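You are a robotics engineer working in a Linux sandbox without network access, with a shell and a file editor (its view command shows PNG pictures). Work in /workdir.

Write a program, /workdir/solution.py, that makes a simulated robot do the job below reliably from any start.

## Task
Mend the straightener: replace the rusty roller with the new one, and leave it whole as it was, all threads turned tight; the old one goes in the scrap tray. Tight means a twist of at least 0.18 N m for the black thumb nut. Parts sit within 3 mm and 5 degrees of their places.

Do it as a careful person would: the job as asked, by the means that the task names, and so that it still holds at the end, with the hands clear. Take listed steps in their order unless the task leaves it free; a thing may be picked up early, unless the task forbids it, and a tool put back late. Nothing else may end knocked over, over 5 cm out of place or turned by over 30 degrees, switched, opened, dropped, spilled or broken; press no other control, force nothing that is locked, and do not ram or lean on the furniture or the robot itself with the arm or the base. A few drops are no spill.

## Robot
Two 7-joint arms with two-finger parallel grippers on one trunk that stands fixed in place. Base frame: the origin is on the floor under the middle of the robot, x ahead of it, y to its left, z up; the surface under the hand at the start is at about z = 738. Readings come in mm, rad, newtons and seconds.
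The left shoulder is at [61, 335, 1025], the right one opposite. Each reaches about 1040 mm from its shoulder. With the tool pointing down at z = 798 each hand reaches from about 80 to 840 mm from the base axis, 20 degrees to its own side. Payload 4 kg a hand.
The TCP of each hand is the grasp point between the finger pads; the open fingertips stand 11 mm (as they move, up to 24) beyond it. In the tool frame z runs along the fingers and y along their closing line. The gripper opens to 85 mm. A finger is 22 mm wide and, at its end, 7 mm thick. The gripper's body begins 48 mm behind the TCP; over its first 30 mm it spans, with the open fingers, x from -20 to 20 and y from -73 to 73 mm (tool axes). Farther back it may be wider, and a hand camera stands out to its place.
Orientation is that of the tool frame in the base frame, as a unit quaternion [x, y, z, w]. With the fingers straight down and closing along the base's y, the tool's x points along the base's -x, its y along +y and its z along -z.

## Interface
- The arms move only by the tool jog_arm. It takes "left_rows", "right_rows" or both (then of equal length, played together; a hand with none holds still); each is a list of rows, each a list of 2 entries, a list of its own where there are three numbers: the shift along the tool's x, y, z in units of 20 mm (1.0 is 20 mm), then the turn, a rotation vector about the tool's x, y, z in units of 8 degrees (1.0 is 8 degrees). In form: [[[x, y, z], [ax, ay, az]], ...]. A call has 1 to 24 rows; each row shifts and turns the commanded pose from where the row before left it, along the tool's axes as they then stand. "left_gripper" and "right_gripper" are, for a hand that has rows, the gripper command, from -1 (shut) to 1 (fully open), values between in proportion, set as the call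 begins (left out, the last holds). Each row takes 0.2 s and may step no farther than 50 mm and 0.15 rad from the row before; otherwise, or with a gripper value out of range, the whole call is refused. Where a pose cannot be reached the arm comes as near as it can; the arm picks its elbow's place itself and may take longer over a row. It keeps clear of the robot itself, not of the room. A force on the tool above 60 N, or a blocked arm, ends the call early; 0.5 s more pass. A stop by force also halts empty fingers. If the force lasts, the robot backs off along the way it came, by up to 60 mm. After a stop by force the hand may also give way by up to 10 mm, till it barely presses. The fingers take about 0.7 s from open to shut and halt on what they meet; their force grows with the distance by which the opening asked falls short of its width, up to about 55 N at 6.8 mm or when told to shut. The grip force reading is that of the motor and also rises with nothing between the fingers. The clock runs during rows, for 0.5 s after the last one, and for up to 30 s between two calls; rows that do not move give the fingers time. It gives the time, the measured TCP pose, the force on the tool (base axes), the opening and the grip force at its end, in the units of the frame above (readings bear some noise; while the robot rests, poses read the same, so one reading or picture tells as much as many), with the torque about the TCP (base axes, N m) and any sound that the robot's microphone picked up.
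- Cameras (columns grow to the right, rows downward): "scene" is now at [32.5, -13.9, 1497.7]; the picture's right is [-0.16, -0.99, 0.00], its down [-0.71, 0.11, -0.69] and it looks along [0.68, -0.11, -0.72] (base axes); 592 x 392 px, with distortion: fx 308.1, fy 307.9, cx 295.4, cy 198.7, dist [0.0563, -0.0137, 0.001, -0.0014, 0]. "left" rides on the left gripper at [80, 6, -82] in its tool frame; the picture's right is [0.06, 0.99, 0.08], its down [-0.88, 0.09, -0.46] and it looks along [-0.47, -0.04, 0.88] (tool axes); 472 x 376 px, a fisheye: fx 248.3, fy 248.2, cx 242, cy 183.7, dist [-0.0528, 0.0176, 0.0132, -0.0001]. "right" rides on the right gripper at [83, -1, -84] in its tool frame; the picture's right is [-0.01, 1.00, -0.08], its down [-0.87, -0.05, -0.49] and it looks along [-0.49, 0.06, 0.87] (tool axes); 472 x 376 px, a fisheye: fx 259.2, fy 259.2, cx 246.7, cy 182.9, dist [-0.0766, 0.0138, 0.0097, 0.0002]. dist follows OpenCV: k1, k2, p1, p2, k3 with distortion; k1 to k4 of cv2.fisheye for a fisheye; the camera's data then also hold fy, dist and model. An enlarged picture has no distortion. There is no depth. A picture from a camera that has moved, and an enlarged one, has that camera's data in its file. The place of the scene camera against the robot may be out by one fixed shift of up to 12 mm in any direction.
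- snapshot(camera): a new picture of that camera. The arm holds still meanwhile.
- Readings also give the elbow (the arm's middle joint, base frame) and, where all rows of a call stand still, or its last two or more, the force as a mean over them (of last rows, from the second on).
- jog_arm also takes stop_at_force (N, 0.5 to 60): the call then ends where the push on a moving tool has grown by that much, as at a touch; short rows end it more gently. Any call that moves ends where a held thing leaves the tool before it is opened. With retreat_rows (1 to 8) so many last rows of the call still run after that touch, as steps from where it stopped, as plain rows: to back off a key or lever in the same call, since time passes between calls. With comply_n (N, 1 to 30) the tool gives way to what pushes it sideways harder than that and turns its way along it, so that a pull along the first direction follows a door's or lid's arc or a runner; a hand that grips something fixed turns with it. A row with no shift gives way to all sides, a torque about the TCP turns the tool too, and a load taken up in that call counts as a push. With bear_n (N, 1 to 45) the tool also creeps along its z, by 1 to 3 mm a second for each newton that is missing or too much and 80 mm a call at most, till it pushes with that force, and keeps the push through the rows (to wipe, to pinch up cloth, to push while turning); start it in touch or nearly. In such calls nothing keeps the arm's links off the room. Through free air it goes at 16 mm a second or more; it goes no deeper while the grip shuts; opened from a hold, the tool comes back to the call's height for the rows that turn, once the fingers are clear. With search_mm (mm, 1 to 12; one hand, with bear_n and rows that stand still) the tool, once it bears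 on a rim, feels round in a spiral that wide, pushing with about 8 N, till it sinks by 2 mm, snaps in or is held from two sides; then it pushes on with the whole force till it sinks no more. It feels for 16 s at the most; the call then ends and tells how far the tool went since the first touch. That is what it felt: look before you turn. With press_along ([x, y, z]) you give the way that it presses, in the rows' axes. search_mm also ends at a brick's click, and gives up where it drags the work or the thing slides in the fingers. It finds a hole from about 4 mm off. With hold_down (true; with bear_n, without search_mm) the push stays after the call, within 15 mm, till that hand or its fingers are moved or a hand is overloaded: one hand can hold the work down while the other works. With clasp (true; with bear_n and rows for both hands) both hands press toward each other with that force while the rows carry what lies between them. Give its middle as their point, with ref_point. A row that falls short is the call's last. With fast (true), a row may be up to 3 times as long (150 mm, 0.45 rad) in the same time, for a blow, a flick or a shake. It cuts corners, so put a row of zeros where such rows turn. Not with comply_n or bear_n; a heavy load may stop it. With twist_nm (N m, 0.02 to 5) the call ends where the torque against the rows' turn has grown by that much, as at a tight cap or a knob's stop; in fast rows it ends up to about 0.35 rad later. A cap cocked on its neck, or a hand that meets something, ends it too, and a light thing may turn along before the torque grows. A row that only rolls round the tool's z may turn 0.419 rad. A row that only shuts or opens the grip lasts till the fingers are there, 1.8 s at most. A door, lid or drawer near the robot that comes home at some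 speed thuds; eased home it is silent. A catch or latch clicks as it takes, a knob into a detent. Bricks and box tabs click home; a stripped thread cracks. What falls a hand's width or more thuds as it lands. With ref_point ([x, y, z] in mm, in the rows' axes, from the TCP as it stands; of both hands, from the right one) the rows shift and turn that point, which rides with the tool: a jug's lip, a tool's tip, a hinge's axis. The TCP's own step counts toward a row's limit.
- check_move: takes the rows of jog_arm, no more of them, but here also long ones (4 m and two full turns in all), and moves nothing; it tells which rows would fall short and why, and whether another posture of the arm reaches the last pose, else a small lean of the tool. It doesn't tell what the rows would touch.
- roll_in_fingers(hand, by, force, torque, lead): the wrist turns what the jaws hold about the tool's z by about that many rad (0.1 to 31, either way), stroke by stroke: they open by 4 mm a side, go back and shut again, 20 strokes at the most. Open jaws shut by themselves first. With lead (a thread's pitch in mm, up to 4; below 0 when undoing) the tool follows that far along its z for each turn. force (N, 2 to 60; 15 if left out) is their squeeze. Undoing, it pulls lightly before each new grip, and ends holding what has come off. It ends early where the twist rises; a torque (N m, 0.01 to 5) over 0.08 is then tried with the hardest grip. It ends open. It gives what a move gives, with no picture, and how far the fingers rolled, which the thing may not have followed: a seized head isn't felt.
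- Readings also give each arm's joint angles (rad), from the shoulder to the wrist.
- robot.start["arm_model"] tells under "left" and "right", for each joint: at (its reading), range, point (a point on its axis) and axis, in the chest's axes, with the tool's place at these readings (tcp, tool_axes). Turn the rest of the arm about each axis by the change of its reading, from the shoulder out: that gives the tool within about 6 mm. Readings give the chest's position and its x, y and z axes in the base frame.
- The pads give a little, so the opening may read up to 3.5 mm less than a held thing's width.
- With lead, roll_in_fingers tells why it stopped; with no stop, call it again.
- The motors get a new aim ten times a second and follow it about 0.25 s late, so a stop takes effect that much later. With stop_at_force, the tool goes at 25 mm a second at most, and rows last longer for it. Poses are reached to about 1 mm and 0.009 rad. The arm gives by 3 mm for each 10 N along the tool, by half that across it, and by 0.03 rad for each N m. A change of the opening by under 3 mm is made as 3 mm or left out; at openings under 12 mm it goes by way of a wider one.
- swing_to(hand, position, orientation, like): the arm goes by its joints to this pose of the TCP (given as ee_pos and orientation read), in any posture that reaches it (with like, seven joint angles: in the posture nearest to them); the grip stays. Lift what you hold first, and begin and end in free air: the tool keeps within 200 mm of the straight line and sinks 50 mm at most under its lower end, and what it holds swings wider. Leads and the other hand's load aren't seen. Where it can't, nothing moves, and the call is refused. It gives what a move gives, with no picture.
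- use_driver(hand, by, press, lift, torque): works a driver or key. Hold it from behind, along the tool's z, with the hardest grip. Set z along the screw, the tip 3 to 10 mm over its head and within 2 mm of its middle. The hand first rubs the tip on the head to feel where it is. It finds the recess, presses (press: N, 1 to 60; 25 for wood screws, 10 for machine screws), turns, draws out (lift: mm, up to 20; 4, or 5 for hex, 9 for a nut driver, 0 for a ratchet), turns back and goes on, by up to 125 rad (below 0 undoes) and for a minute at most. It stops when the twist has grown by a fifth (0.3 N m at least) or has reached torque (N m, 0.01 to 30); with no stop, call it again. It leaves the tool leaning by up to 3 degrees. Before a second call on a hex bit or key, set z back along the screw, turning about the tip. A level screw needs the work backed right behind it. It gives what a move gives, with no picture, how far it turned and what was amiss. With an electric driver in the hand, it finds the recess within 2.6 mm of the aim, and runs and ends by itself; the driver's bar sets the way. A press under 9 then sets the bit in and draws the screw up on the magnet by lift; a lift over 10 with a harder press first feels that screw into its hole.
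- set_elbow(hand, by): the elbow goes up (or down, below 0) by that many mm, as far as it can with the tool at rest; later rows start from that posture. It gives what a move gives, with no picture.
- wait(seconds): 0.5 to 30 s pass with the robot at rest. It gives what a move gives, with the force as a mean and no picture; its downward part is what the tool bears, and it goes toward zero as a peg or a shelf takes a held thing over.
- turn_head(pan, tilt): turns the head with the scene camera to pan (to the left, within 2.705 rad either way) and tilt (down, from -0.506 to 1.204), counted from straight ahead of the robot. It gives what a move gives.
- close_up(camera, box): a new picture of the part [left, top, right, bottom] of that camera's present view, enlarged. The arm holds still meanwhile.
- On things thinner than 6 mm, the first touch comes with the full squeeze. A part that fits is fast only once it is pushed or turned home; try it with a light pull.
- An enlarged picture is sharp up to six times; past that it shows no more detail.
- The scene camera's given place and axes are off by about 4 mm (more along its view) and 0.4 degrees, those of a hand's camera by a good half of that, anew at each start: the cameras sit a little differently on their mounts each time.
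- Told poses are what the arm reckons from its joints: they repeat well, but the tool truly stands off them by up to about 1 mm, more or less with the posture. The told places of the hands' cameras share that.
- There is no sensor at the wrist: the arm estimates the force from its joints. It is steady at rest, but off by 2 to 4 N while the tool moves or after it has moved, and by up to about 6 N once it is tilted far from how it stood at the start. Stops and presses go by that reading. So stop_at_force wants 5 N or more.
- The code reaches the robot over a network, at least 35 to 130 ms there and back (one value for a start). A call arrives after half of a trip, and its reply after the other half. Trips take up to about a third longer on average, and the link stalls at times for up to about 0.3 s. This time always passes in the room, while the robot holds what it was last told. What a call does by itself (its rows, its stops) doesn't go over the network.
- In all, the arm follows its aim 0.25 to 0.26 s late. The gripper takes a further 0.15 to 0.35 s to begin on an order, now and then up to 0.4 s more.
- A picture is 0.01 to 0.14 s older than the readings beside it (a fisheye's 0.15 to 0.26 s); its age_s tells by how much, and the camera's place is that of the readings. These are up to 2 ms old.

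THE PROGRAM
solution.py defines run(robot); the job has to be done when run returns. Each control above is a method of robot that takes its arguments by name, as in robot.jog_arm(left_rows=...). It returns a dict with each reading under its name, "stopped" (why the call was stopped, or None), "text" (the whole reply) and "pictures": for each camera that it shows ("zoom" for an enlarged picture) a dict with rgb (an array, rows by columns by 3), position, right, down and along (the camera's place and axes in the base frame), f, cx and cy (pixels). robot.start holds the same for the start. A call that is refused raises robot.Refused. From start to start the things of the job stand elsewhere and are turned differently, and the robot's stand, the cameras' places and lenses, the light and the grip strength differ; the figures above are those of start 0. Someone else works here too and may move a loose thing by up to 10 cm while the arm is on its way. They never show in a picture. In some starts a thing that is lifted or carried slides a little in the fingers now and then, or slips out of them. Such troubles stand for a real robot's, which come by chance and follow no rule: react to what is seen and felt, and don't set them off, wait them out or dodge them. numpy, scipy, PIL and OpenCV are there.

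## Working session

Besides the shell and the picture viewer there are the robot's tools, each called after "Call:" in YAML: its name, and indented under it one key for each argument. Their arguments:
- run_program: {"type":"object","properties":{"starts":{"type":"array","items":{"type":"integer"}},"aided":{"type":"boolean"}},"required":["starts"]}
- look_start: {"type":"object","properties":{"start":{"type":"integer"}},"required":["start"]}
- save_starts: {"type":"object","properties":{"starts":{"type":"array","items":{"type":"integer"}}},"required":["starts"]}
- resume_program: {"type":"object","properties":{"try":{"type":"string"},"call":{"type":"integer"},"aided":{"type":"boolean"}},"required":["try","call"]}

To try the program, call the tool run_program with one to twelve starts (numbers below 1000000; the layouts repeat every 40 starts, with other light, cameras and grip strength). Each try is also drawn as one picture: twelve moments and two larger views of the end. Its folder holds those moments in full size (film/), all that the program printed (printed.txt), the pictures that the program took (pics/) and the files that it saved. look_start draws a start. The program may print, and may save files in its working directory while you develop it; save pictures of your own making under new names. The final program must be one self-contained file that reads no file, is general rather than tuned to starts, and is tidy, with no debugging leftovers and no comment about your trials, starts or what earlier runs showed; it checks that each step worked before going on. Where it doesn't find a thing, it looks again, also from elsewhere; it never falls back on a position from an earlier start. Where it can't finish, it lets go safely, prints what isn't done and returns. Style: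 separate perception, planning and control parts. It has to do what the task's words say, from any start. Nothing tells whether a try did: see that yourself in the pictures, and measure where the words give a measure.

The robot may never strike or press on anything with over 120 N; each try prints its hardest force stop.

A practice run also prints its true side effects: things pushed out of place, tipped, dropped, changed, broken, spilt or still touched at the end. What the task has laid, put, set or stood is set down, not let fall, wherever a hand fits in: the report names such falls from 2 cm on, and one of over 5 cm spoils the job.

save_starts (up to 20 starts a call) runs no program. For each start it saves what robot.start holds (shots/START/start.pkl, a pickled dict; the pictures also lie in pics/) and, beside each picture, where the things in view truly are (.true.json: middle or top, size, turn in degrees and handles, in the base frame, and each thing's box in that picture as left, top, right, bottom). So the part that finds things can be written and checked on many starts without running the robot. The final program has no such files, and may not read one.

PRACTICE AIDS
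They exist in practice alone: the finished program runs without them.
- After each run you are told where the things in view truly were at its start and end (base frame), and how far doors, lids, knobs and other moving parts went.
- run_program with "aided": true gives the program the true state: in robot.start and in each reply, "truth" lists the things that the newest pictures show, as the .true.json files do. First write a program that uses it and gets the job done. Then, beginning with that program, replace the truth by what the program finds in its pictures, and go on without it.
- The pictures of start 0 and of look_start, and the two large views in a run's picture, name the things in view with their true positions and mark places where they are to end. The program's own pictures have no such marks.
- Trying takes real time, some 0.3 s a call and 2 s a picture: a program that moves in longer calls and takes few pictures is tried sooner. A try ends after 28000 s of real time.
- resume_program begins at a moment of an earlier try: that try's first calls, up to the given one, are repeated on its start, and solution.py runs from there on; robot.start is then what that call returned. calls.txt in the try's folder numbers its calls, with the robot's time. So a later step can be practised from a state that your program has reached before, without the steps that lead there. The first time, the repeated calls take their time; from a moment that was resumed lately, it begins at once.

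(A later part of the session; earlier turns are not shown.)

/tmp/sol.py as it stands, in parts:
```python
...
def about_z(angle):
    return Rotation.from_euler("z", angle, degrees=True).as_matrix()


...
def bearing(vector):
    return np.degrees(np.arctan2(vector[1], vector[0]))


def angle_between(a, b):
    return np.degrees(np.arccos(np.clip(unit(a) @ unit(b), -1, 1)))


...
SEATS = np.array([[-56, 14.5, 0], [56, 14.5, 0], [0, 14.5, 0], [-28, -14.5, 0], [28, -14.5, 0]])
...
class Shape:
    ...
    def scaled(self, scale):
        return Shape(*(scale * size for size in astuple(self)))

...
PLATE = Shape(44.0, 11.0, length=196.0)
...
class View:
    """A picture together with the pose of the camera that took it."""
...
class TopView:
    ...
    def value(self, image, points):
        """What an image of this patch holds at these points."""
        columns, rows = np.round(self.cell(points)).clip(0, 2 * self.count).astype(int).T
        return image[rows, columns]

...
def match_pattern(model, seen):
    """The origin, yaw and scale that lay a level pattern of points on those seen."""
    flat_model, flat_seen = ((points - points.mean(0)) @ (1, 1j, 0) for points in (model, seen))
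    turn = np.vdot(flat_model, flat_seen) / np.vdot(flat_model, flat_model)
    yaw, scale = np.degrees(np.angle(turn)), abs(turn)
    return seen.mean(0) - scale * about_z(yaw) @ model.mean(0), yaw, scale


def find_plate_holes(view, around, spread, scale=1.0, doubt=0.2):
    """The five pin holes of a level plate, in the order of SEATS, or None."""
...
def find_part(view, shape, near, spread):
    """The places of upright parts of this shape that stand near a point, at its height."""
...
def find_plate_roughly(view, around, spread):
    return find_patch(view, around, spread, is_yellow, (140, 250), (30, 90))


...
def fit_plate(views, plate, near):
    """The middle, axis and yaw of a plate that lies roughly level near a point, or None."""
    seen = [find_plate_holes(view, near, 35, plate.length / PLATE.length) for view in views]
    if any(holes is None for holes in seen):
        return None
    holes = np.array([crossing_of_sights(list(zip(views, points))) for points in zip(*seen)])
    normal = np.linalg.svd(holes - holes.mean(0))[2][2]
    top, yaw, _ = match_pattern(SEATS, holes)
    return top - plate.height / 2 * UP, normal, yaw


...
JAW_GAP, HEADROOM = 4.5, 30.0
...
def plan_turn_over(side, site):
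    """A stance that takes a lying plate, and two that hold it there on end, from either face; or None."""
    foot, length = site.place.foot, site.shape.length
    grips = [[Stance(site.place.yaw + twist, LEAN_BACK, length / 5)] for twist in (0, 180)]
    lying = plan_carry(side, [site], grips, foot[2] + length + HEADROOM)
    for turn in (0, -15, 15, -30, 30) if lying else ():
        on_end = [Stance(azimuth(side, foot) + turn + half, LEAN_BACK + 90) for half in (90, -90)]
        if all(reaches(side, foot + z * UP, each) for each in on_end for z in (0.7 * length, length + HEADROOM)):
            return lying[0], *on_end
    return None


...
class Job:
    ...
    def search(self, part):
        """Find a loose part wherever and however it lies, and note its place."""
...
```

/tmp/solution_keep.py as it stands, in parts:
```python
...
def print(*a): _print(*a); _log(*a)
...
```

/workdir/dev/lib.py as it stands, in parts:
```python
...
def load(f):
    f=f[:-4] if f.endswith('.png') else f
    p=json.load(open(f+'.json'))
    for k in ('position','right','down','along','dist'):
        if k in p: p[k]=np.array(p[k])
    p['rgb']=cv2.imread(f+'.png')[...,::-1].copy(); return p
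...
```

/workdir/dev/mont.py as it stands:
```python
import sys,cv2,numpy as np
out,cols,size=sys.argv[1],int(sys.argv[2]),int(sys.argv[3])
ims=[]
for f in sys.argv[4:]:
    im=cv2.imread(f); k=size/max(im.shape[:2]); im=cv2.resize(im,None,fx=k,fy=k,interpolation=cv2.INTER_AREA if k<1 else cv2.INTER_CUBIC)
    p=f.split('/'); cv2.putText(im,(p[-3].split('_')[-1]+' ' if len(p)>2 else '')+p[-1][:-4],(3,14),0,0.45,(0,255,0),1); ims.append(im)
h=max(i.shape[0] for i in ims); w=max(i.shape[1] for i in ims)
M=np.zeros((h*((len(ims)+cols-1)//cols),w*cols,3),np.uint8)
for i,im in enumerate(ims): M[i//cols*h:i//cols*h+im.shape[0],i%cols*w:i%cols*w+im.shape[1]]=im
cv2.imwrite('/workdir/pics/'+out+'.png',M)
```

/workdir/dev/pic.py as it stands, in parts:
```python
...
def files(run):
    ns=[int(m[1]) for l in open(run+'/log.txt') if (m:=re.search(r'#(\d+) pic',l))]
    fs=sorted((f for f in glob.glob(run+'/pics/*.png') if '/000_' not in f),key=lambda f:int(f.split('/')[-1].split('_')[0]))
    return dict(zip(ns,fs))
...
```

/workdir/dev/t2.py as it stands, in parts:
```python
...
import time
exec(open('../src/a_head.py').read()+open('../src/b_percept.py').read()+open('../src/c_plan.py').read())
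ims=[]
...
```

```bash
cd /workdir; cp /tmp/clean_v7.py solution.py; for s in 0 17 33 5 27 19; do echo $s $(grep -c "> turn_over" runs/032_start$s/log.txt); done; n=$(grep -n "CHAOS" runs/032_start19/log.txt | head -1 | cut -d: -f1); tail -n +$n runs/032_start19/log.txt | grep -E "TRUTH|While|> (turn_over|stand_aside|take |drag|let_go|set_down)|!!|left the tool|= examine" | cut -c1-230 | head -60; echo; n=$(grep -n "CHAOS" runs/032_start27/log.txt | head -1 | cut -d: -f1); tail -n +$n runs/032_start27/log.txt | grep -E "TRUTH.*plate|While|> (turn_over|stand_aside|take |drag|let_go|set_down)|!!|left the tool" | cut -c1-230 | head -30
```

```text
0 1
17 1
33 1
5 1
27 1
19 3
While trying to take the top plate off: dropped
   > let_go right P([ 677.53 -167.63  740.16],-97.8)
     = examine  -> [1.00,P([ 603.13 -160.94  740.16],84.1)] (0.4s)
   > turn_over right top plate S(-96,-35) S(107,55) S(-73,55)
    > take right top plate P([ 603.84 -160.25  740.16],84.08) S(-96,-35)
   !! ['stopped in row 3 (right hand): the held thing left the tool; the commanded pose is now the measured one']
      #198 411s mv [ 599.5 -201.7  863.2] S(-96,-35) e [-0.5  0.1 -0.3] [ 0.1 -0.  -0.1] F [-0.4  1.9 -0.3] Tz -0.04 w 31.4 3 (right hand): the held thing left the tool; the commanded  [-0.1  0.7  0.   1.5 -0.7  1.  -1.1]
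While trying to take the top plate off: stopped in row 3 (right hand): the held thing left the tool; the commanded pose is now the measured one
   > let_go right P([ 599.25 -201.83  740.16],84.08)
     = examine  -> [1.00,P([ 601.71 -164.48  740.16],85.22)] (0.4s)
   > turn_over right top plate S(-95,-35) S(107,55) S(-73,55)
    > take right top plate P([ 601.48 -164.51  740.16],85.23) S(-95,-35)
   !! ['stopped in row 3 (right hand): the held thing left the tool; the commanded pose is now the measured one']
      #224 452s mv [ 598.  -206.1  863.2] S(-95,-35) e [-0.2 -0.1  1.1] [-0. -0.  0.] F [-0.8  1.8 -0.3] Tz -0.23 w 0.0 3 (right hand): the held thing left the tool; the commanded  [ 0.1  0.8  0.4  1.5 -1.   1.2 -0.9]
While trying to take the top plate off: stopped in row 3 (right hand): the held thing left the tool; the commanded pose is now the measured one
   > let_go right P([ 597.69 -206.39  740.16],85.23)
     = examine  -> [1.00,P([ 600.68 -176.02  740.16],89.25)] (0.4s)
   > turn_over right top plate S(89,-35) S(106,55) S(-74,55)
    > take right top plate P([ 602.15 -175.64  740.16],89.31) S(89,-35)
While trying to take the top plate off: the top plate is not in the fingers
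   > let_go right P([ 600.08 -168.19  740.16],269.31)
     #274 pic right [148, 28, 351, 232] TRUTH ('brass spacer', (701.0, -142.0, 797.0), -98.0, 0) ('roller', (693.0, -201.0, 783.0), -98.0, 0) ('brass spacer', (693.0, -201.0, 797.0), -98.0, 0) ('yellow top plate', (628.0, -282.0, 
While trying to take the top plate off: the top plate is not seen
While trying to take the top plate off: the top plate is not seen
While trying to take the top plate off: the top plate is not seen
While trying to take the top plate off: the top plate is not seen

While trying to take the top plate off: dropped
   > let_go right P([596.4  -40.05 742.09],-86.21)
     #174 pic right [115, 37, 340, 262] TRUTH ('brass spacer', (607.0, -9.0, 798.0), -85.0, 0) ('brass spacer', (611.0, -69.0, 798.0), -86.0, 0) ('yellow top plate', (542.0, -44.0, 748.0), -90.0, 180)
   > stand_aside top plate 
    > take right top plate P([541.42 -44.29 742.09],90.17) S(-90,-15)
    > set_down right P([490.5  -33.72 742.09],-86.21) S(94,-15)
   !! ['stopped in row 13 (right hand): the held thing left the tool; the commanded pose is now the measured one']
      #194 382s mv [487.4  13.1 865.8] S(6,0) e [ 27.1 -50.    0.2] [-0.2  0.2 87.9] F [-1.1  1.1 -1. ] Tz 0.09 w 36.7 13 (right hand): the held thing left the tool; the commanded [ 0.5  0.7 -0.1  1.4  0.1  1.1 -0.6]
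While trying to take the top plate off: stopped in row 13 (right hand): the held thing left the tool; the commanded pose is now the measured one
   > let_go right P([514.57 -37.   742.09],90.17)
     #201 pic right [115, 37, 341, 263] TRUTH ('yellow top plate', (479.0, -38.0, 752.0), -3.0, 178)
   > stand_aside top plate 
    > take right top plate P([478.02 -38.33 742.09],176.87) S(-3,0)
    > set_down right P([490.5  -33.72 742.09],-86.21) S(94,0)
     > let_go right P([490.5  -33.72 742.09],-86.21)
     #226 pic right [116, 38, 341, 264] TRUTH ('yellow top plate', (491.0, -34.0, 748.0), 94.0, 180)
   > turn_over right top plate S(-86,-35) S(125,55) S(-55,55)
    > take right top plate P([490.51 -33.28 742.09],-86.0) S(-86,-35)
    > set_down right P([490.51 -33.28 742.09],94.0) S(-86,-35)
     > let_go right P([490.51 -33.28 742.09],94.0)
     #273 pic right [114, 37, 340, 263] TRUTH ('yellow top plate', (491.0, -34.0, 748.0), 94.0, 0)
  > take right top plate P([490.15 -33.62 742.09],94.54) S(95,0)
     #294 pic right [75, 76, 375, 376] TRUTH ('yellow top plate', (490.0, -34.0, 748.0), 94.0, 0)
      #299 pic right [76, 78, 374, 376] TRUTH ('yellow top plate', (623.0, -39.0, 864.0), -86.0, 0)
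   > let_go right None
   #308 pic right [116, 38, 341, 263] TRUTH ('yellow top plate', (625.0, -39.0, 811.0), -86.0, 0)
```

```bash
cd /workdir; sed -i 's/LEAN_BACK, length \/ 5)\] for twist in (0, 180)\]/LEAN_BACK)] for twist in (0, 180)]/; s/for z in (0.7 \* length, length + HEADROOM)/for z in (length \/ 2, length + HEADROOM)/' /tmp/sol.py; diff /tmp/sol.py /tmp/clean_v7.py; python /tmp/flip.py; echo; n=$(grep -n "> turn_over" runs/032_start19/log.txt | tail -1 | cut -d: -f1); sed -n "$n,$((n+32))p" runs/032_start19/log.txt | cut -c1-170;  n=$(grep -n "> turn_over" runs/032_start19/log.txt | head -1 | cut -d: -f1); sed -n "$n,$((n+12))p" runs/032_start19/log.txt | cut -c1-170
```

```text
820c820
<     grips = [[Stance(site.place.yaw + twist, LEAN_BACK)] for twist in (0, 180)]
---
>     grips = [[Stance(site.place.yaw + twist, LEAN_BACK, length / 5)] for twist in (0, 180)]
824c824
<         if all(reaches(side, foot + z * UP, each) for each in on_end for z in (length / 2, length + HEADROOM)):
---
>         if all(reaches(side, foot + z * UP, each) for each in on_end for z in (0.7 * length, length + HEADROOM)):
0 here 4 / 12 -> True | 1 here 4 / 12 -> True | 2 here 6 / 12 -> True | 3 here 4 / 12 -> True | 4 here 2 / 10 -> True | 5 here 2 / 12 -> True | 6 here 4 / 12 -> True | 7 here 0 / 8 -> True | 8 here 4 / 12 -> True | 9 here 2 / 10 -> True | 10 here 6 / 12 -> True | 11 here 0 / 6 -> True | 12  2 / 10 -> None | 13 here 4 / 12 -> True | 14 here 6 / 12 -> True | 15 here 2 / 12 -> True | 16 here 2 / 8 -> True | 17 here 2 / 10 -> True | 18 here 6 / 12 -> True | 19 here 0 / 0 -> True | 20 here 0 / 12 -> True | 21 here 0 / 10 -> True | 22 here 6 / 12 -> True | 23 here 2 / 10 -> True | 24 here 2 / 8 -> True | 25  0 / 10 -> None | 26 here 4 / 12 -> True | 27 here 2 / 12 ->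 True | 28 here 6 / 12 -> True | 29 here 2 / 10 -> True | 30 here 6 / 12 -> True | 31 here 2 / 12 -> True | 32  6 / 12 -> True | 33 here 2 / 8 -> True | 34 here 4 / 12 -> True | 35 here 6 / 12 -> True | 36 here 4 / 12 -> True | 37 here 4 / 10 -> True | 38 here 2 / 12 -> True | 39 here 4 / 8 -> True | 
   > turn_over right top plate S(89,-35) S(106,55) S(-74,55)
    > take right top plate P([ 602.15 -175.64  740.16],89.31) S(89,-35)
     #246 481s mv [ 602.6 -133.9  863.2] S(89,0) e [0.5 0.3 0.1] [-0.1 -0.1 -0.2] F [-0.2  0.1  1.1] Tz 0.15 w 9.9  [ 0.1  0.8 -0.4  1.2  0.3  1.2  1. ]
     #247 482s mv [ 602.6 -133.9  863.2] S(89,-35) e [ 0.6  0.4 -0.3] [0.1 0.2 0.1] F [-0.9 -0.5  0.5] Tz 0.39 w 56.1  
     > reach_round right plate P([ 602.15 -175.64  740.16],89.31) S(89,-35)
      #248 486s mv [ 602.6 -133.9  783.4] S(89,-35) e [-0.1 -0.6  0. ] [0.1 0.1 0. ] F [-0.8 -0.7  2. ] Tz 0.46 w 56.1  
      #249 488s mv [ 602.6 -133.9  753.4] S(89,-35) e [-0.2 -0.7 -0.5] [ 0.1  0.1 -0.1] F [-1.4 -0.6  2.6] Tz 0.37 w 56.1  
     #250 490s jaws 0 w 46.9 52.1 F [-1.9 -0.5  2.8] Tz 0.37 0.38 
     > lift right top plate P([ 602.06 -175.97  740.16],89.31) False
      > hold_at right top plate P([ 602.06 -175.97  740.16],89.31)
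      = hold_at  -> Hold([-26.74   0.01  34.6 ],0.0) (0.0s)
      #251 491s mv [ 602.6 -133.9  863.2] S(89,-35) e [ 0.  -0.3 -0.4] [ 0.   0.4 -0. ] F [-0.6 -1.  -1.3] Tz 0.19 w 46.9  [ 0.6  1.1 -0.2  0.8  0.6  1.7  0.8]
    > swing_round right [604.16, -182.73, 978.68] S(106,55)
     #252 494s mv [ 602.7 -134.   978.7] S(89,-35) e [-0.4  0.5  0.9] [-0.2 -0.1  0.1] F [-0.6  0.3 -2.6] Tz 0.34 w 46.9  
     #253 496s mv [ 604.2 -182.7  978.7] S(89,0) e [-0.8  0.6  0.9] [-0.1  0.1 -0. ] F [ 0.6  0.  -2.5] Tz 0.1 w 46.9  
     #254 497s mv [ 604.2 -182.7  978.7] S(106,0) e [-0.2  0.3 -0.9] [-0.2 -0.  -0.1] F [-0.8  0.5 -3. ] Tz 0.19 w 46.9  
     #255 499s mv [ 604.2 -182.7  978.7] S(106,55) e [ 0.2 -0.5  0.4] [-0.2 -0.3  0. ] F [-0.9  3.3 -2.3] Tz -0.04 w 46.9  
    #256 503s mv [ 604.2 -182.9  892.1] S(106,55) e [ 0.5 -0.6 -0.8] [-0.1  0.2  0.3] F [-0.7  2.5 -2.1] Tz 0.02 w 46.9  
    #257 505s mv [ 604.2 -182.9  876.1] S(106,55) e [ 0.3 -0.2 11.1] [-0.   0.2  0.1] F [-1.1  2.1 -0.1] Tz 0.13 w 46.9 7 (right hand): the force on the tool changed by a
    #258 506s mv [ 604.2 -182.9  887.2] S(106,55) e [ 0.3 -0.3  0. ] [-0.   0.2  0.1] F [-1.2  2.1  0.1] Tz 0.13 w 46.9  [-0.5  1.2 -0.8  1.1 -0.2  1.4  1.9]
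    #259 507s jaws 57 w 57.1 0.0 F [-1.   2.   0.5] Tz 0.13 0.14 
    > swing_round right [600.13, -168.55, 978.68] S(-74,55)
     #260 510s mv [ 604.3 -183.   978.7] S(106,55) e [-0.5  0.1  0.1] [-0.   0.2  0.1] F [-1.6  3.3 -1.1] Tz -0.24 w 57.1  
     #261 512s mv [ 600.1 -168.6  978.7] S(106,0) e [-0.2 -0.6 -0.3] [-0.1 -0.2  0. ] F [1. 0. 0.] Tz 0.18 w 57.1  
     #262 517s mv [ 600.1 -168.6  978.7] S(-74,0) e [-0.1 -0.2 -0.2] [0.1 0.2 0. ] F [ 0.  -0.1  0.5] Tz 0.16 w 57.1  
     #263 520s mv [ 600.1 -168.6  978.7] S(-74,55) e [0.8 0.  0.1] [-0.   0.2  0.1] F [-0.9 -0.9  1.4] Tz 0.43 w 57.1  
    #264 524s mv [ 600.4 -168.5  886.1] S(-74,55) e [-0.3  0.3 -0.6] [0.1 0.1 0. ] F [-1.3 -1.   3. ] Tz 0.48 w 57.1  
    #265 525s jaws 0 w 0.0 42.6 F [-1.3 -0.9  3.1] Tz 0.48 0.48 
While trying to take the top plate off: the top plate is not in the fingers
 > clear_hands 
  > give_up_hold right
   #266 526s jaws 0 w 0.0 42.3 F [-1.3 -0.9  3.1] Tz 0.48 0.47 
   #267 527s jaws 0 w 0.0 42.7 F [-1.3 -0.9  3. ] Tz 0.47 0.48 
   > turn_over right top plate S(-96,-35) S(107,55) S(-73,55)
    > take right top plate P([ 603.84 -160.25  740.16],84.08) S(-96,-35)
     #193 400s mv [ 599.5 -201.7  863.2] S(-96,0) e [1.  0.6 0.5] [ 0.2 -0.2 -0. ] F [-1.   1.1 -0.5] Tz 0.25 w 9.9  [ 0.4  0.7  0.4  1.4 -0.3  1.1 -1.7]
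     #194 402s mv [ 599.5 -201.7  863.2] S(-96,-35) e [ 0.7 -0.7 -0.1] [ 0.3 -0.2  0.3] F [-1.6  2.3  0.1] Tz -0.3 w 56.4  
     > reach_round right plate P([ 603.84 -160.25  740.16],84.08) S(-96,-35)
      #195 406s mv [ 599.5 -201.7  783.4] S(-96,-35) e [-0.2 -0.2 -0.3] [ 0.1 -0.   0.1] F [0.7 1.9 1. ] Tz 0.08 w 56.4  
      #196 408s mv [ 599.5 -201.7  753.4] S(-96,-35) e [-0.4 -0.2 -0.7] [ 0.1 -0.1  0.2] F [-0.2  2.2 -0.3] Tz -0.11 w 56.4  
     #197 410s jaws 0 w 46.9 51.8 F [-0.2  1.9 -0.3] Tz -0.11 0.02 
     > lift right top plate P([ 603.66 -160.82  740.16],84.08) False
      > hold_at right top plate P([ 603.66 -160.82  740.16],84.08)
      = hold_at  -> Hold([-26.64  -0.03  34.62],179.95) (0.0s)
   !! ['stopped in row 3 (right hand): the held thing left the tool; the commanded pose is now the measured one']
      #198 411s mv [ 599.5 -201.7  863.2] S(-96,-35) e [-0.5  0.1 -0.3] [ 0.1 -0.  -0.1] F [-0.4  1.9 -0.3] Tz -0.04 w 31.4 3 (right hand): the held thing left the tool; 
```

```bash
cd /workdir; n=$(grep -n "not in the fingers" runs/032_start19/log.txt | tail -1 | cut -d: -f1); sed -n "$((n+6)),$((n+40))p" runs/032_start19/log.txt | cut -c1-330; ls runs/032_start19/pics | sed -n '1,400p' | tr '\n' ' ' | cut -c1-1500; cat dev/pic.py; sed -n '/^def find_plate_holes/,/^def colour_share/p' src/b_percept.py
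```

```text
    #268 528s jaws 10 w 9.9 0.1 F [-1.4 -1.   3.1] Tz 0.48 0.49 
  #269 529s mv [ 600.4 -168.5  886.1] S(-74,40) e [-0.7  0.7  0.1] [ 0.3  0.1 -0.1] F [-0.6 -2.2  1.7] Tz 0.2 w 9.9  [ 0.9  0.9  0.5  1.2  0.3  1.3 -2. ]
  #270 532s mv [ 275. -360. 1045.] S(0,0) e [-0.8  0.7  0.2] [ 0.1  0.3 -0.2] F [ 1.8 -1.1  0.1] Tz 0.25 w 9.9  
 > take_off top plate
  > make_ready top plate right
   > locate top plate right
    > inspect right plate P([ 710.25 -172.14  802.4 ],-97.8) 3
     #272 539s mv [ 673.3 -181.1  908.1] S(14,0) e [ 0.2 -0.7  2.6] [0.2 0.4 0.2] F [-0.4  0.   0.9] Tz 0.17 w 9.9  
     #274 pic right [148, 28, 351, 232] TRUTH ('brass spacer', (701.0, -142.0, 797.0), -98.0, 0) ('roller', (693.0, -201.0, 783.0), -98.0, 0) ('brass spacer', (693.0, -201.0, 797.0), -98.0, 0) ('yellow top plate', (628.0, -282.0, 752.0), 112.0, 12) ('rusty roller', (701.0, -142.0, 783.0), -98.0, 0)
     = find_part view plate [710.25, -172.14, 802.4] 5 -> [] (0.1s)
    > search top plate
     #275 542s mv [ 612.2 -164.6 1058.4] S(17,0) e [ 1.  -0.1  0.1] [-0.1 -0.  -0. ] F [-0.6 -0.1  0.4] Tz 0.14 w 9.9  
     #277 pic right [167, 51, 337, 221] 
     > examine top plate [619.07, -266.46, 750.16]
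      #278 544s mv [ 622.  -180.6 1068.4] S(6,0) e [-0.2 -0.2 -0.1] [0.  0.  0.1] F [ 0.  -0.2  0. ] Tz 0.19 w 9.9  
      #280 pic right [234, 80, 352, 198] 
      #281 547s mv [ 641.2 -349.5 1068.4] S(6,0) e [ 0.6 -0.4  0.3] [ 0.2  0.  -0.1] F [-0.5  0.7  0.8] Tz 0.25 w 9.9  
      #283 pic right [151, 79, 270, 198] 
       = fit_plate [view,view] plate [619.07, -266.46, 750.16] -> None (0.3s)
      = fit_part [view,view] plate [619.07, -266.46, 750.16] 740.16 -> None (0.3s)
     #284 549s mv [ 667.7 -341.1 1055.8] S(-1,10) e [-0.1  0.1 -0.1] [ 0.1 -0.   0.1] F [-1.3  0.9  0.3] Tz 0.23 w 9.9  
     #286 pic right [167, 54, 338, 226] 
     > examine top plate [624.53, -278.35, 750.16]
      #287 552s mv [ 629.3 -192.6 1068.4] S(5,0) e [-0.2 -0.3  0.3] [-0.   0.2  0.1] F [-0.1 -0.8  0.3] Tz 0.09 w 9.9  
      #289 pic right [235, 80, 354, 199] 
      #290 556s mv [ 644.8 -361.9 1068.4] S(5,0) e [0.3 0.2 0.6] [ 0.1  0.  -0. ] F [-0.2  0.5 -0.2] Tz 0.12 w 9.9  
      #292 pic right [152, 79, 270, 198] 
       = fit_plate [view,view] plate [624.53, -278.35, 750.16] -> None (0.3s)
      = fit_part [view,view] plate [624.53, -278.35, 750.16] 740.16 -> None (0.3s)
     #293 558s mv [ 523.1 -321.6 1058.4] S(1,0) e [-0.7  0.  -0.2] [-0.   0.1 -0.1] F [ 0.4 -0.5  0.4] Tz 0.14 w 9.9  
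     #295 pic right [166, 49, 338, 221] 
     > examine top plate [625.54, -279.78, 750.16]
      #296 561s mv [ 630.6 -194.  1068.4] S(5,0) e [-0.   0.3 -0.6] [ 0.  -0.2  0.1] F [-0.2 -0.4  0.9] Tz 0.15 w 9.9  
      #298 pic right [235, 79, 353, 198] 
      #299 564s mv [ 645.6 -363.3 1068.4] S(5,0) e [ 0.9 -0.2  0.3] [ 0.2  0.  -0.3] F [1.1 1.  0.2] Tz 0.21 w 9.9  
000_left.json 000_left.png 000_right.json 000_right.png 000_scene.json 000_scene.png 008_scene.json 008_scene.png 011_zoom.json 011_zoom.png 020_zoom.json 020_zoom.png 024_zoom.json 024_zoom.png 028_zoom.json 028_zoom.png 033_zoom.json 033_zoom.png 037_zoom.json 037_zoom.png 040_zoom.json 040_zoom.png 044_zoom.json 044_zoom.png 047_zoom.json 047_zoom.png 051_zoom.json 051_zoom.png 055_zoom.json 055_zoom.png 132_zoom.json 132_zoom.png 137_zoom.json 137_zoom.png 202_zoom.json 202_zoom.png 216_zoom.json 216_zoom.png 219_zoom.json 219_zoom.png 222_zoom.json 222_zoom.png 225_zoom.json 225_zoom.png 229_zoom.json 229_zoom.png 244_zoom.json 244_zoom.png 247_zoom.json 247_zoom.png 250_zoom.json 250_zoom.png 253_zoom.json 253_zoom.png 256_zoom.json 256_zoom.png 273_zoom.json 273_zoom.png 276_zoom.json 276_zoom.png 279_zoom.json 279_zoom.png 282_zoom.json 282_zoom.png 285_zoom.json 285_zoom.png 316_zoom.json 316_zoom.png 319_zoom.json 319_zoom.png 323_zoom.json 323_zoom.png 326_zoom.json 326_zoom.png 329_zoom.json 329_zoom.png 332_zoom.json 332_zoom.png 335_zoom.json 335_zoom.png 338_zoom.json 338_zoom.png 341_zoom.json 341_zoom.png 344_zoom.json 344_zoom.png 347_zoom.json 347_zoom.png 350_zoom.json 350_zoom.png 354_zoom.json 354_zoom.png 357_zoom.json 357_zoom.png 360_zoom.json 360_zoom.png 364_zoom.json 364_zoom.png 367_zoom.json 367_zoom.png 371_zoom.json 371_zoom.png 374_zoom.json 374_zoom.png 379_zoom.json 379_zoom.png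 382_zoom.json 382_zoom.png 386_zoom.json 386_zoom.png 389_zoom.
# pic.py RUN n...  -> file names of the pictures taken by shim calls #n
import re,sys,glob
def files(run):
    ns=[int(m[1]) for l in open(run+'/log.txt') if (m:=re.search(r'#(\d+) pic',l))]
    fs=sorted((f for f in glob.glob(run+'/pics/*.png') if '/000_' not in f),key=lambda f:int(f.split('/')[-1].split('_')[0]))
    return dict(zip(ns,fs))
if __name__=='__main__':
    d=files(sys.argv[1]); print(*[d[int(n)] for n in sys.argv[2:]])
def find_plate_holes(view, around, spread, scale=1.0, doubt=0.2):
    """The five pin holes of a level plate, in the order of SEATS, or None."""
    top = TopView(view, around, spread + 75, finest=0.3)
    size = int(22 / top.step) | 1
    on_yellow = cv2.blur(is_yellow(top.rgb).astype(np.float32), (size, size)) > 0.2
    sizes = scale * np.linspace(1 - 0.6 * doubt, 1 + 0.6 * doubt, 5)
    scores = np.max([top.circle_scores(PIN_HOLE * size) for size in sizes], axis=0) * np.where(on_yellow, 1, 0.6)
    peaks = top.peaks(scores, 5, 40)
    points = np.array([point for _, point in peaks])
    best_score, best = 0.4, None
    for first, second in itertools.permutations(points, 2):
        size = flat_distance(first, second) / (SEATS[1, 0] - SEATS[0, 0])
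        if abs(size / scale - 1) > doubt:
            continue
        expected = first + size * (SEATS - SEATS[0]) @ about_z(bearing(second - first)).T
        gaps = np.linalg.norm(expected[:, None] - points, axis=-1)
        matches = gaps.argmin(1)
        score = np.mean([peaks[i][0] for i in matches])
        if gaps.min(1).max() < 1.5 + top.step and top.value(on_yellow, expected).sum() >= 2 and score > best_score:
            best_score, best = score, (points[matches], size)
    if best is None:
        return None
    return np.array([centre_on_edges(view, hole, (PIN_HOLE * best[1],)) for hole in best[0]])


def find_part(view, shape, near, spread):
    """The places of upright parts of this shape that stand near a point, at its height."""
    lift = shape.height * UP
    if shape.bore:
        return [Place(top - lift) for top in find_rings(view, shape, near + lift, spread)]
    holes = find_plate_holes(view, near + lift, spread, shape.length / PLATE.length, doubt=0.04)
    if holes is None:
        return []
    top, yaw, _ = match_pattern(SEATS, holes)
    return [Place(top - lift, yaw)]


def find_patch(view, around, spread, has_colour, lengths, widths):
    """The place of a level, oblong patch of one colour, or None."""
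    top = TopView(view, around, spread + lengths[1] / 2, finest=0.8)
    mask = cv2.morphologyEx((has_colour(top.rgb) & top.shown).astype(np.uint8), cv2.MORPH_OPEN, np.ones((3, 3)))
    contours, _ = cv2.findContours(mask, cv2.RETR_EXTERNAL, cv2.CHAIN_APPROX_SIMPLE)
    for contour in sorted(contours, key=cv2.contourArea, reverse=True):
        cell, (length, width), yaw = cv2.minAreaRect(contour)
        if width > length:
            length, width, yaw = width, length, yaw + 90
        if (lengths[0] < length * top.step < lengths[1] and widths[0] < width * top.step < widths[1]
                and cv2.contourArea(contour) > 0.6 * length * width):
            return Place(top.point(cell), yaw)
    return None


def find_plate_roughly(view, around, spread):
    return find_patch(view, around, spread, is_yellow, (140, 250), (30, 90))


def find_tray(view, around, spread):
    return find_patch(view, around, spread, is_red, (110, 175), (85, 145))


def colour_share(view, has_colour, centre, inner, outer):
```

```bash
cd /workdir; python dev/mont.py pics/tilted_plate.png 3 420 $(python dev/pic.py runs/032_start19 277 280 283) runs/032_start19/film/11_* runs/031_start4/film/11_* runs/031_start11/film/11_*; grep -o "('yellow top plate', ([^)]*), [^)]*)" runs/031_start4/log.txt | tail -3;  grep -o "('yellow top plate', ([^)]*), [^)]*)" runs/031_start11/log.txt | tail -3
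```

```text
('yellow top plate', (715.0, -95.0, 794.0), -99.0, 0)
('yellow top plate', (714.0, -94.0, 794.0), -100.0, 0)
('yellow top plate', (647.0, -83.0, 747.0), -106.0, 155)
('yellow top plate', (610.0, -6.0, 806.0), -87.0, 0)
('yellow top plate', (507.0, -20.0, 751.0), -95.0, 159)
```

View /workdir/pics/tilted_plate.png

```text
The path /workdir/pics/tilted_plate.png does not exist. Please provide a valid path.
```

```bash
cd /workdir; cat dev/mont.py; ls -t pics | head -3; ls -t | head -3
```

```text
import sys,cv2,numpy as np
out,cols,size=sys.argv[1],int(sys.argv[2]),int(sys.argv[3])
ims=[]
for f in sys.argv[4:]:
    im=cv2.imread(f); k=size/max(im.shape[:2]); im=cv2.resize(im,None,fx=k,fy=k,interpolation=cv2.INTER_AREA if k<1 else cv2.INTER_CUBIC)
    p=f.split('/'); cv2.putText(im,(p[-3].split('_')[-1]+' ' if len(p)>2 else '')+p[-1][:-4],(3,14),0,0.45,(0,255,0),1); ims.append(im)
h=max(i.shape[0] for i in ims); w=max(i.shape[1] for i in ims)
M=np.zeros((h*((len(ims)+cols-1)//cols),w*cols,3),np.uint8)
for i,im in enumerate(ims): M[i//cols*h:i//cols*h+im.shape[0],i%cols*w:i%cols*w+im.shape[1]]=im
cv2.imwrite('/workdir/pics/'+out+'.png',M)
p1012.png
ends.png
p1002.png
solution.py
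runs
dev
```

```bash
cd /workdir; python dev/mont.py tilted_plate 3 420 $(python dev/pic.py runs/032_start19 277 280 283) runs/032_start19/film/11_* runs/031_start4/film/11_* runs/031_start11/film/11_*
```

```text
(no output)
```

View /workdir/pics/tilted_plate.png

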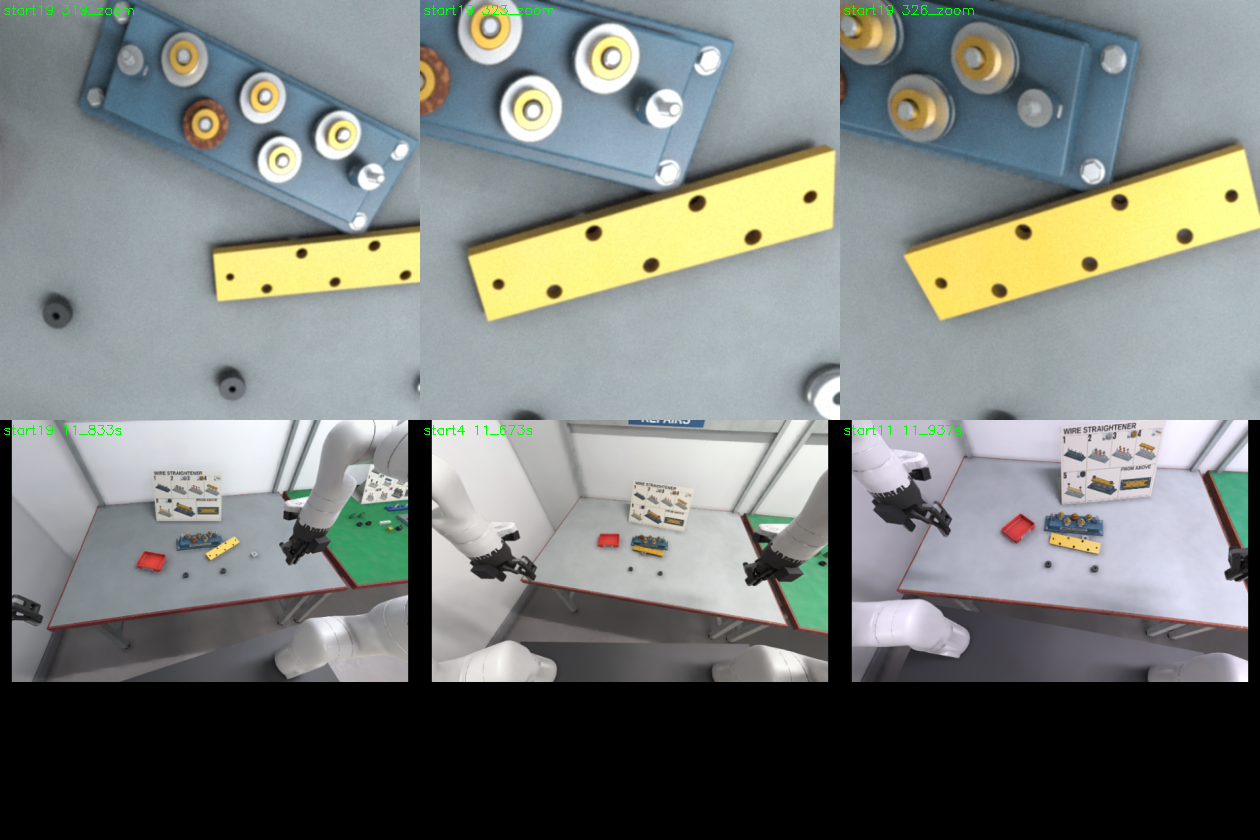

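```bash
cd /workdir; for s in 4 11; do echo "== $s"; n=$(grep -n "CHAOS" runs/031_start$s/log.txt | head -1 | cut -d: -f1); tail -n +$n runs/031_start$s/log.txt | grep -E "While|> (turn_over|stand_aside|take |drag|let_go|set_down)|!!|= examine|= fit_plate|jaws|plan_drag" | cut -c1-170 | uniq | head -16; done; sed -n 8,30p src/b_percept.py; cat dev/rec.py | head -20
```

```text
== 4
  #232 458s jaws 55 w 55.2 0.1 F [ 0.   0.3 -1.2] Tz -0.03 -0.14 
  #233 459s jaws 0 w 0.0 39.4 F [ 0.2  0.2 -1.1] Tz -0.14 -0.15 
While trying to take the top plate off: dropped
   #234 460s jaws 0 w 0.0 39.4 F [ 0.1  0.3 -1.2] Tz -0.15 -0.13 
   #235 461s jaws 0 w 0.0 39.5 F [ 0.1  0.3 -1.2] Tz -0.13 -0.14 
   > let_go right P([687.98 -89.97 734.19],-99.5)
    #236 462s jaws 10 w 10.1 0.1 F [ 0.   0.3 -1.2] Tz -0.14 -0.14 
  > take right top plate P([714.06 -94.62 789.08],-99.5) S(80,0)
   #245 480s jaws 0 w 0.0 41.4 F [-0.1  0.4 -1.2] Tz -0.11 0.05 
While trying to take the top plate off: the top plate is not in the fingers
  #246 481s jaws 10 w 10.1 0.1 F [-1.7 -0.2 -1. ] Tz 0.05 -0.02 
  > take right top plate P([714.06 -94.62 789.08],-99.5) S(80,0)
   #255 497s jaws 0 w 0.0 43.3 F [0.3 0.1 0.7] Tz -0.06 -0.09 
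While trying to take the top plate off: the top plate is not in the fingers
  #256 498s jaws 10 w 10.1 0.1 F [-1.2  0.4  1. ] Tz -0.09 -0.07 
       = fit_plate [view,view] plate [646.83, -83.56, 744.19] -> None (0.3s)
== 11
  #142 288s jaws 55 w 54.8 0.0 F [-0.9 -0.1  0. ] Tz 0.1 -0.02 
  #143 289s jaws 0 w 0.0 64.9 F [-0.9 -0.2  0.1] Tz -0.02 -0.02 
While trying to take the top plate off: dropped
   #144 290s jaws 0 w 0.0 64.3 F [-0.9  0.   0. ] Tz -0.02 -0.03 
   #145 291s jaws 0 w 0.0 64.9 F [-0.8 -0.2  0. ] Tz -0.03 -0.03 
   > let_go right P([580.03  -7.72 737.28],-86.76)
    #146 292s jaws 10 w 10.0 0.1 F [-0.8 -0.1  0. ] Tz -0.03 -0.03 
       = fit_plate [view,view] plate [504.5, -22.78, 747.28] -> None (0.3s)
       = fit_plate [view,view] plate [505.77, -29.49, 747.28] -> None (0.3s)
       = fit_plate [view,view] plate [506.96, 6.91, 747.28] -> None (0.3s)
While trying to take the top plate off: the top plate is not seen
       = fit_plate [view,view] plate [504.9, -22.74, 747.28] -> None (0.3s)
       = fit_plate [view,view] plate [505.72, -30.41, 747.28] -> None (0.3s)
       = fit_plate [view,view] plate [507.02, 8.41, 747.28] -> None (0.3s)
While trying to take the top plate off: the top plate is not seen
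       = fit_plate [view,view] plate [504.62, -22.69, 747.28] -> None (0.3s)
class View:
    """A picture together with the pose of the camera that took it."""

    def __init__(self, picture, carrier=np.eye(3)):
        self.picture = picture
        self.rgb = np.asarray(picture["rgb"], np.float32)
        self.position = np.array(picture["position"], float)
        self.axes = np.column_stack([picture[key] for key in ("right", "down", "along")])
        self.carrier = carrier

    def placed(self, position, axes):
        view = copy.copy(self)
        view.position, view.axes = position, axes
        return view

    def corrected(self, error):
        """This view with the camera shifted and turned by six values in its carrier's axes."""
        turn = Rotation.from_rotvec(self.carrier @ error[3:], degrees=True).as_matrix()
        return self.placed(self.position + self.carrier @ error[:3], turn @ self.axes)

    def along_sight(self, points, z):
        """Where the lines of sight to these points reach a height."""
        rays = points - self.position
# rec.py RUN : the recovery story
import sys,re,ast
for run in sys.argv[1:]:
    print('==',run); w=[]; last={}; nn=0; part=''
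    for l in open(run+'/log.txt'):
        l=l.strip()
        if m:=re.match(r'#(\d+) pic',l): n=m[1]
        if 'TRUTH' in l:
            for t in ast.literal_eval('['+l.split('TRUTH')[1].replace(') (','),(')+']'): last[t[0]]=t[1:]
        if l.startswith('> search'): part={'nut':'black thumb nut','spacer':'brass spacer','plate':'yellow top plate'}.get(l.split()[-1],'rusty roller' if 'rusty' in l else 'roller'); nn=0
        if l.startswith('= wholeness'): w.append(l.split('-> ')[1][:4])
        if l.startswith('= fit_part'):
            nn+=1
            if nn<5 or 'None (' not in l: print('  #'+n,'fit',nn,l.split('-> ')[1].split(' (')[0],w,'true',last.get(part))
            w=[]
        if l.startswith(('CHAOS','While','TROUBLE','Not done','The str')): print(l[:150])
        if l.startswith('> stand_aside'): sa=2
        if l.startswith(('> take ','> set_down')) and globals().get('sa',0)>0: sa-=1; print('      ',l.split()[1],l.split()[2],l.split()[-1],end='\n' if sa==0 else '')
```

```bash
cd /workdir; python - <<'E'
def rep(f,a,b):
    p='src/'+f; s=open(p).read(); assert s.count(a)==1,(f,a,s.count(a)); open(p,'w').write(s.replace(a,b))
rep('b_percept.py','''def find_plate_holes(view, around, spread, scale=1.0, doubt=0.2):
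    """The five pin holes of a level plate, in the order of SEATS, or None."""''','''def find_plate_holes(view, around, spread, scale=1.0, doubt=0.2, slack=1.5):
    """The five pin holes of a plate, in the order of SEATS, or None. A tilted plate's pattern needs more slack."""''')
rep('b_percept.py','''        expected = first + size * (SEATS - SEATS[0]) @ about_z(bearing(second - first)).T
''','''        expected, solid = first + size * (np.stack([SEATS, -SEATS]) - SEATS[0]) @ about_z(bearing(second - first)).T
''')
rep('b_percept.py','gaps.min(1).max() < 1.5 + top.step and top.value(on_yellow, expected).sum() >= 2','gaps.min(1).max() < slack + top.step and top.value(on_yellow, solid).sum() >= 2')
rep('b_percept.py','find_plate_holes(view, near, 35, plate.length / PLATE.length)','find_plate_holes(view, near, 35, plate.length / PLATE.length, slack=7)')
rep('c_plan.py','LEAN_BACK, length / 5)] for twist in (0, 180)]','LEAN_BACK)] for twist in (0, 180)]')
rep('c_plan.py','for z in (0.7 * length, length + HEADROOM)','for z in (length / 2, length + HEADROOM)')
E
dev/build.sh; cp solution.py /tmp/sol.py; cp dev/solution_run030.py /tmp/old.py; cat runs/032_start19/pics/011_zoom.json | head -c 600; echo; grep -m3 -B2 "plate_holes" runs/032_start19/log.txt | cut -c1-200; nproc; ls runs/*/log.txt | wc -l;  ls -d runs/*/pics | wc -l
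```

```text
1789 solution.py
{"position": [767.7, -169.3, 1006.2], "right": [0.2007, -0.9776, -0.0633], "down": [-0.8866, -0.2087, 0.4128], "along": [-0.4169, -0.0267, -0.9086], "f": 329.2, "cx": 209.3, "cy": 379.8, "age_s": 0.181}
2
118
159
```

```bash
cd /workdir; cat > /tmp/replay_plate.py <<'E'
import sys,re,glob,json,ast; sys.path[:0]=['/tmp','dev']
import numpy as np, sol, old, pic
from PIL import Image
def view(M,f):
    d=json.load(open(f[:-3]+'json')); d['rgb']=np.array(Image.open(f).convert('RGB')); return M.View(d)
n=diff=0; m2=0
for run in sorted(glob.glob('runs/0[23]*')):
    try: files=pic.files(run)
    except FileNotFoundError: continue
    L=open(run+'/log.txt').read().split('\n'); pics=[]; k=None; truth=None
    for l in L:
        if m:=re.search(r'#(\d+) pic',l): pics.append(files.get(int(m[1])))
        if m:=re.search(r"\('yellow top plate', (\([^)]*\), [^)]*)\)",l): truth=m[1]
        if not pics or not pics[-1]: continue
        if k is None and (m:=re.search(r'> take \w+ top plate P\(\[([^\]]*)\]',l)): seatz=float(m[1].split()[2])
        if m:=re.search(r'= find_part view plate (\[[^\]]*\]) ([\d.]+) -> \[(.?)',l):
            near=np.array(ast.literal_eval(m[1])); v=view(sol,pics[-1])
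            if k is None:
                h=old.find_plate_holes(v,near+11*sol.UP,10)
                if h is None: continue
                k=old.match_pattern(old.SEATS,h)[2]
            r=[bool(M.find_part(v,M.PLATE.scaled(k),near,float(m[2])+3)) for M in (old,sol)]; n+=1
            if r[0]!=r[1]: print(pics[-1],r,near,truth)
        if m:=re.search(r'= fit_plate \[view,view\] plate (\[[^\]]*\]) -> (.)',l):
            near=np.array(ast.literal_eval(m[1])); vs=[view(sol,p) for p in pics[-2:]]
            r=[M.fit_plate(vs,M.PLATE.scaled(k),near) for M in (old,sol)]; m2+=1
            if (r[0] is None) or r[1] is None or np.linalg.norm(r[0][0]-r[1][0])>0.5:
                globals().setdefault('cnt',{}); cnt[run]=cnt.get(run,0)+1
                if cnt[run]<4: print('fit',pics[-1],r[0] is not None,r[1] and (r[1][0].round(),round(sol.angle_between(r[1][1],sol.UP)),round(r[1][2])),truth)
print(n,m2)
# survey pictures: first four zooms of every run
n=0
for run in sorted(glob.glob('runs/0[23]*')):
    zs=sorted(glob.glob(run+'/pics/*_zoom.png'),key=lambda f:int(f.split('/')[-1].split('_')[0]))[:4]
    sc=sorted(glob.glob(run+'/pics/*_scene.png'))
    if len(zs)<4: continue
    rough=sol.find_plate_roughly(view(sol,sc[-1]),np.array([600,0,809.5]),400)
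    for z in zs:
        v=view(sol,z); r=[M.find_plate_holes(v,rough.foot,45) is not None for M in (old,sol)]; n+=1
        if r[0]!=r[1]: print('survey',z,r)
print(n)
E
time python /tmp/replay_plate.py
```

```text
Still running in the background as job /tmp/bash_jobs.1000/2916ec700eb9 (pid 12308).
```

```bash
cat /tmp/bash_jobs.1000/2916ec700eb9/stdout /tmp/bash_jobs.1000/2916ec700eb9/stderr | cut -c1-220
```

```text
runs/020_start18/pics/165_zoom.png [True, False] [588.4   19.78 800.27] (492.0, 15.0, 752.0), -87.0, 0
runs/023_start0/pics/240_zoom.png [True, False] [ 690.5  -169.2   792.82] (570.0, -142.0, 743.0), -102.0, 0
runs/023_start2/pics/211_zoom.png [True, False] [ 685.68 -123.06  787.59] (584.0, -137.0, 737.0), -82.0, 0
runs/023_start5/pics/259_zoom.png [True, False] [ 681.92 -199.79  793.69] (591.0, -130.0, 744.0), -100.0, 0
runs/024_start0/pics/362_zoom.png [True, False] [ 691.62 -169.29  792.7 ] (616.0, -153.0, 743.0), -103.0, 0
runs/024_start2/pics/536_zoom.png [True, False] [ 685.72 -122.95  787.6 ] (579.0, -233.0, 737.0), -81.0, 0
runs/024_start2/pics/539_zoom.png [True, False] [ 685.72 -122.95  787.6 ] (579.0, -233.0, 737.0), -81.0, 0
runs/024_start2/pics/543_zoom.png [True, False] [ 685.72 -122.95  787.6 ] (579.0, -233.0, 737.0), -81.0, 0
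runs/024_start2/pics/574_zoom.png [True, False] [ 685.72 -122.95  787.6 ] (582.0, -228.0, 737.0), -81.0, 0
runs/024_start2/pics/577_zoom.png [True, False] [ 685.72 -122.95  787.6 ] (582.0, -228.0, 737.0), -81.0, 0
runs/024_start2/pics/581_zoom.png [True, False] [ 685.72 -122.95  787.6 ] (582.0, -228.0, 737.0), -81.0, 0
runs/024_start2/pics/584_zoom.png [True, False] [ 685.72 -122.95  787.6 ] (582.0, -228.0, 737.0), -81.0, 0
runs/024_start2/pics/588_zoom.png [True, False] [ 685.72 -122.95  787.6 ] (582.0, -228.0, 737.0), -81.0, 0
runs/024_start2/pics/615_zoom.png [True, False] [ 685.72 -122.95  787.6 ] (582.0, -230.0, 737.0), -81.0, 0
runs/024_start4/pics/362_zoom.png [True, False] [714.5  -94.54 789.08] (563.0, 20.0, 739.0), -100.0, 0
runs/024_start5/pics/239_zoom.png [True, False] [ 682.13 -199.91  793.65] (517.0, -80.0, 744.0), -100.0, 0
runs/025_start13/pics/302_zoom.png [True, False] [ 617.45 -123.26  788.  ] (522.0, -108.0, 737.0), -86.0, 180
runs/025_start14/pics/242_zoom.png [True, False] [ 654.27 -163.61  802.15] (559.0, -164.0, 751.0), -82.0, 180
runs/025_start15/pics/281_zoom.png [True, False] [682.05 -20.57 798.28] (587.0, 14.0, 748.0), -84.0, 0
runs/025_start15/pics/291_zoom.png [True, False] [682.05 -20.57 798.28] (587.0, 14.0, 748.0), -84.0, 0
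runs/025_start16/pics/217_zoom.png [True, False] [ 621.33 -215.59  789.52] (621.0, -216.0, 795.0), -93.0, 0
runs/025_start23/pics/386_zoom.png [True, False] [ 709.24 -149.55  794.01] (637.0, -133.0, 749.0), -101.0, 150
fit runs/025_start23/pics/395_zoom.png True (array([ 638., -134.,  748.]), 30, 79) (637.0, -133.0, 749.0), -101.0, 150
fit runs/025_start23/pics/411_zoom.png False (array([ 641., -121.,  727.]), 94, 30) (637.0, -133.0, 749.0), -101.0, 150
fit runs/025_start23/pics/423_zoom.png False (array([ 640., -134.,  752.]), 175, 80) (637.0, -133.0, 749.0), -101.0, 150
runs/025_start23/pics/456_zoom.png [True, False] [ 709.24 -149.55  794.01] (637.0, -133.0, 749.0), -101.0, 150
runs/025_start23/pics/560_zoom.png [True, False] [ 709.24 -149.55  794.01] (637.0, -133.0, 749.0), -101.0, 150
runs/025_start23/pics/629_zoom.png [True, False] [ 709.24 -149.55  794.01] (637.0, -133.0, 749.0), -101.0, 150
runs/025_start23/pics/649_zoom.png [True, False] [ 709.24 -149.55  794.01] (637.0, -133.0, 749.0), -101.0, 150
fit runs/031_start11/pics/195_zoom.png False (array([505., -20., 752.]), 159, 85) (507.0, -20.0, 751.0), -95.0, 159
fit runs/031_start11/pics/208_zoom.png False (array([505., -20., 752.]), 21, 85) (507.0, -20.0, 751.0), -95.0, 159
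fit runs/031_start11/pics/223_zoom.png False (array([505., -20., 749.]), 15, 85) (507.0, -20.0, 751.0), -95.0, 159
runs/031_start4/pics/280_zoom.png [True, False] [714.06 -94.62 789.08] (647.0, -83.0, 747.0), -106.0, 155
runs/031_start4/pics/291_zoom.png [True, False] [714.06 -94.62 789.08] (647.0, -83.0, 747.0), -106.0, 155
runs/031_start4/pics/301_zoom.png [True, False] [714.06 -94.62 789.08] (647.0, -83.0, 747.0), -106.0, 155
fit runs/031_start4/pics/311_zoom.png True (array([647., -80., 744.]), 25, 74) (647.0, -83.0, 747.0), -106.0, 155
fit runs/031_start4/pics/326_zoom.png True (array([647., -80., 745.]), 155, 74) (647.0, -83.0, 747.0), -106.0, 155
runs/031_start4/pics/337_zoom.png [True, False] [714.06 -94.62 789.08] (647.0, -83.0, 747.0), -106.0, 155
runs/031_start4/pics/348_zoom.png [True, False] [714.06 -94.62 789.08] (647.0, -83.0, 747.0), -106.0, 155
runs/031_start4/pics/358_zoom.png [True, False] [714.06 -94.62 789.08] (647.0, -83.0, 747.0), -106.0, 155
runs/031_start4/pics/410_zoom.png [True, False] [714.06 -94.62 789.08] (647.0, -83.0, 747.0), -106.0, 155
fit runs/032_start19/pics/326_zoom.png False (array([ 625., -283.,  758.]), 13, 112) (628.0, -282.0, 752.0), 112.0, 12
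fit runs/032_start19/pics/335_zoom.png False (array([ 625., -283.,  757.]), 12, 112) (628.0, -282.0, 752.0), 112.0, 12
fit runs/032_start19/pics/344_zoom.png False (array([ 625., -283.,  757.]), 13, 112) (628.0, -282.0, 752.0), 112.0, 12
runs/032_start5/pics/205_zoom.png [True, False] [ 681.4  -199.63  793.85] (681.0, -200.0, 799.0), -99.0, 0
runs/032_start5/pics/255_zoom.png [True, False] [ 681.4  -199.63  793.85] (580.0, -183.0, 744.0), -103.0, 0
700 159
504

real	9m48.170s
user	9m38.746s
sys	0m15.883s
```

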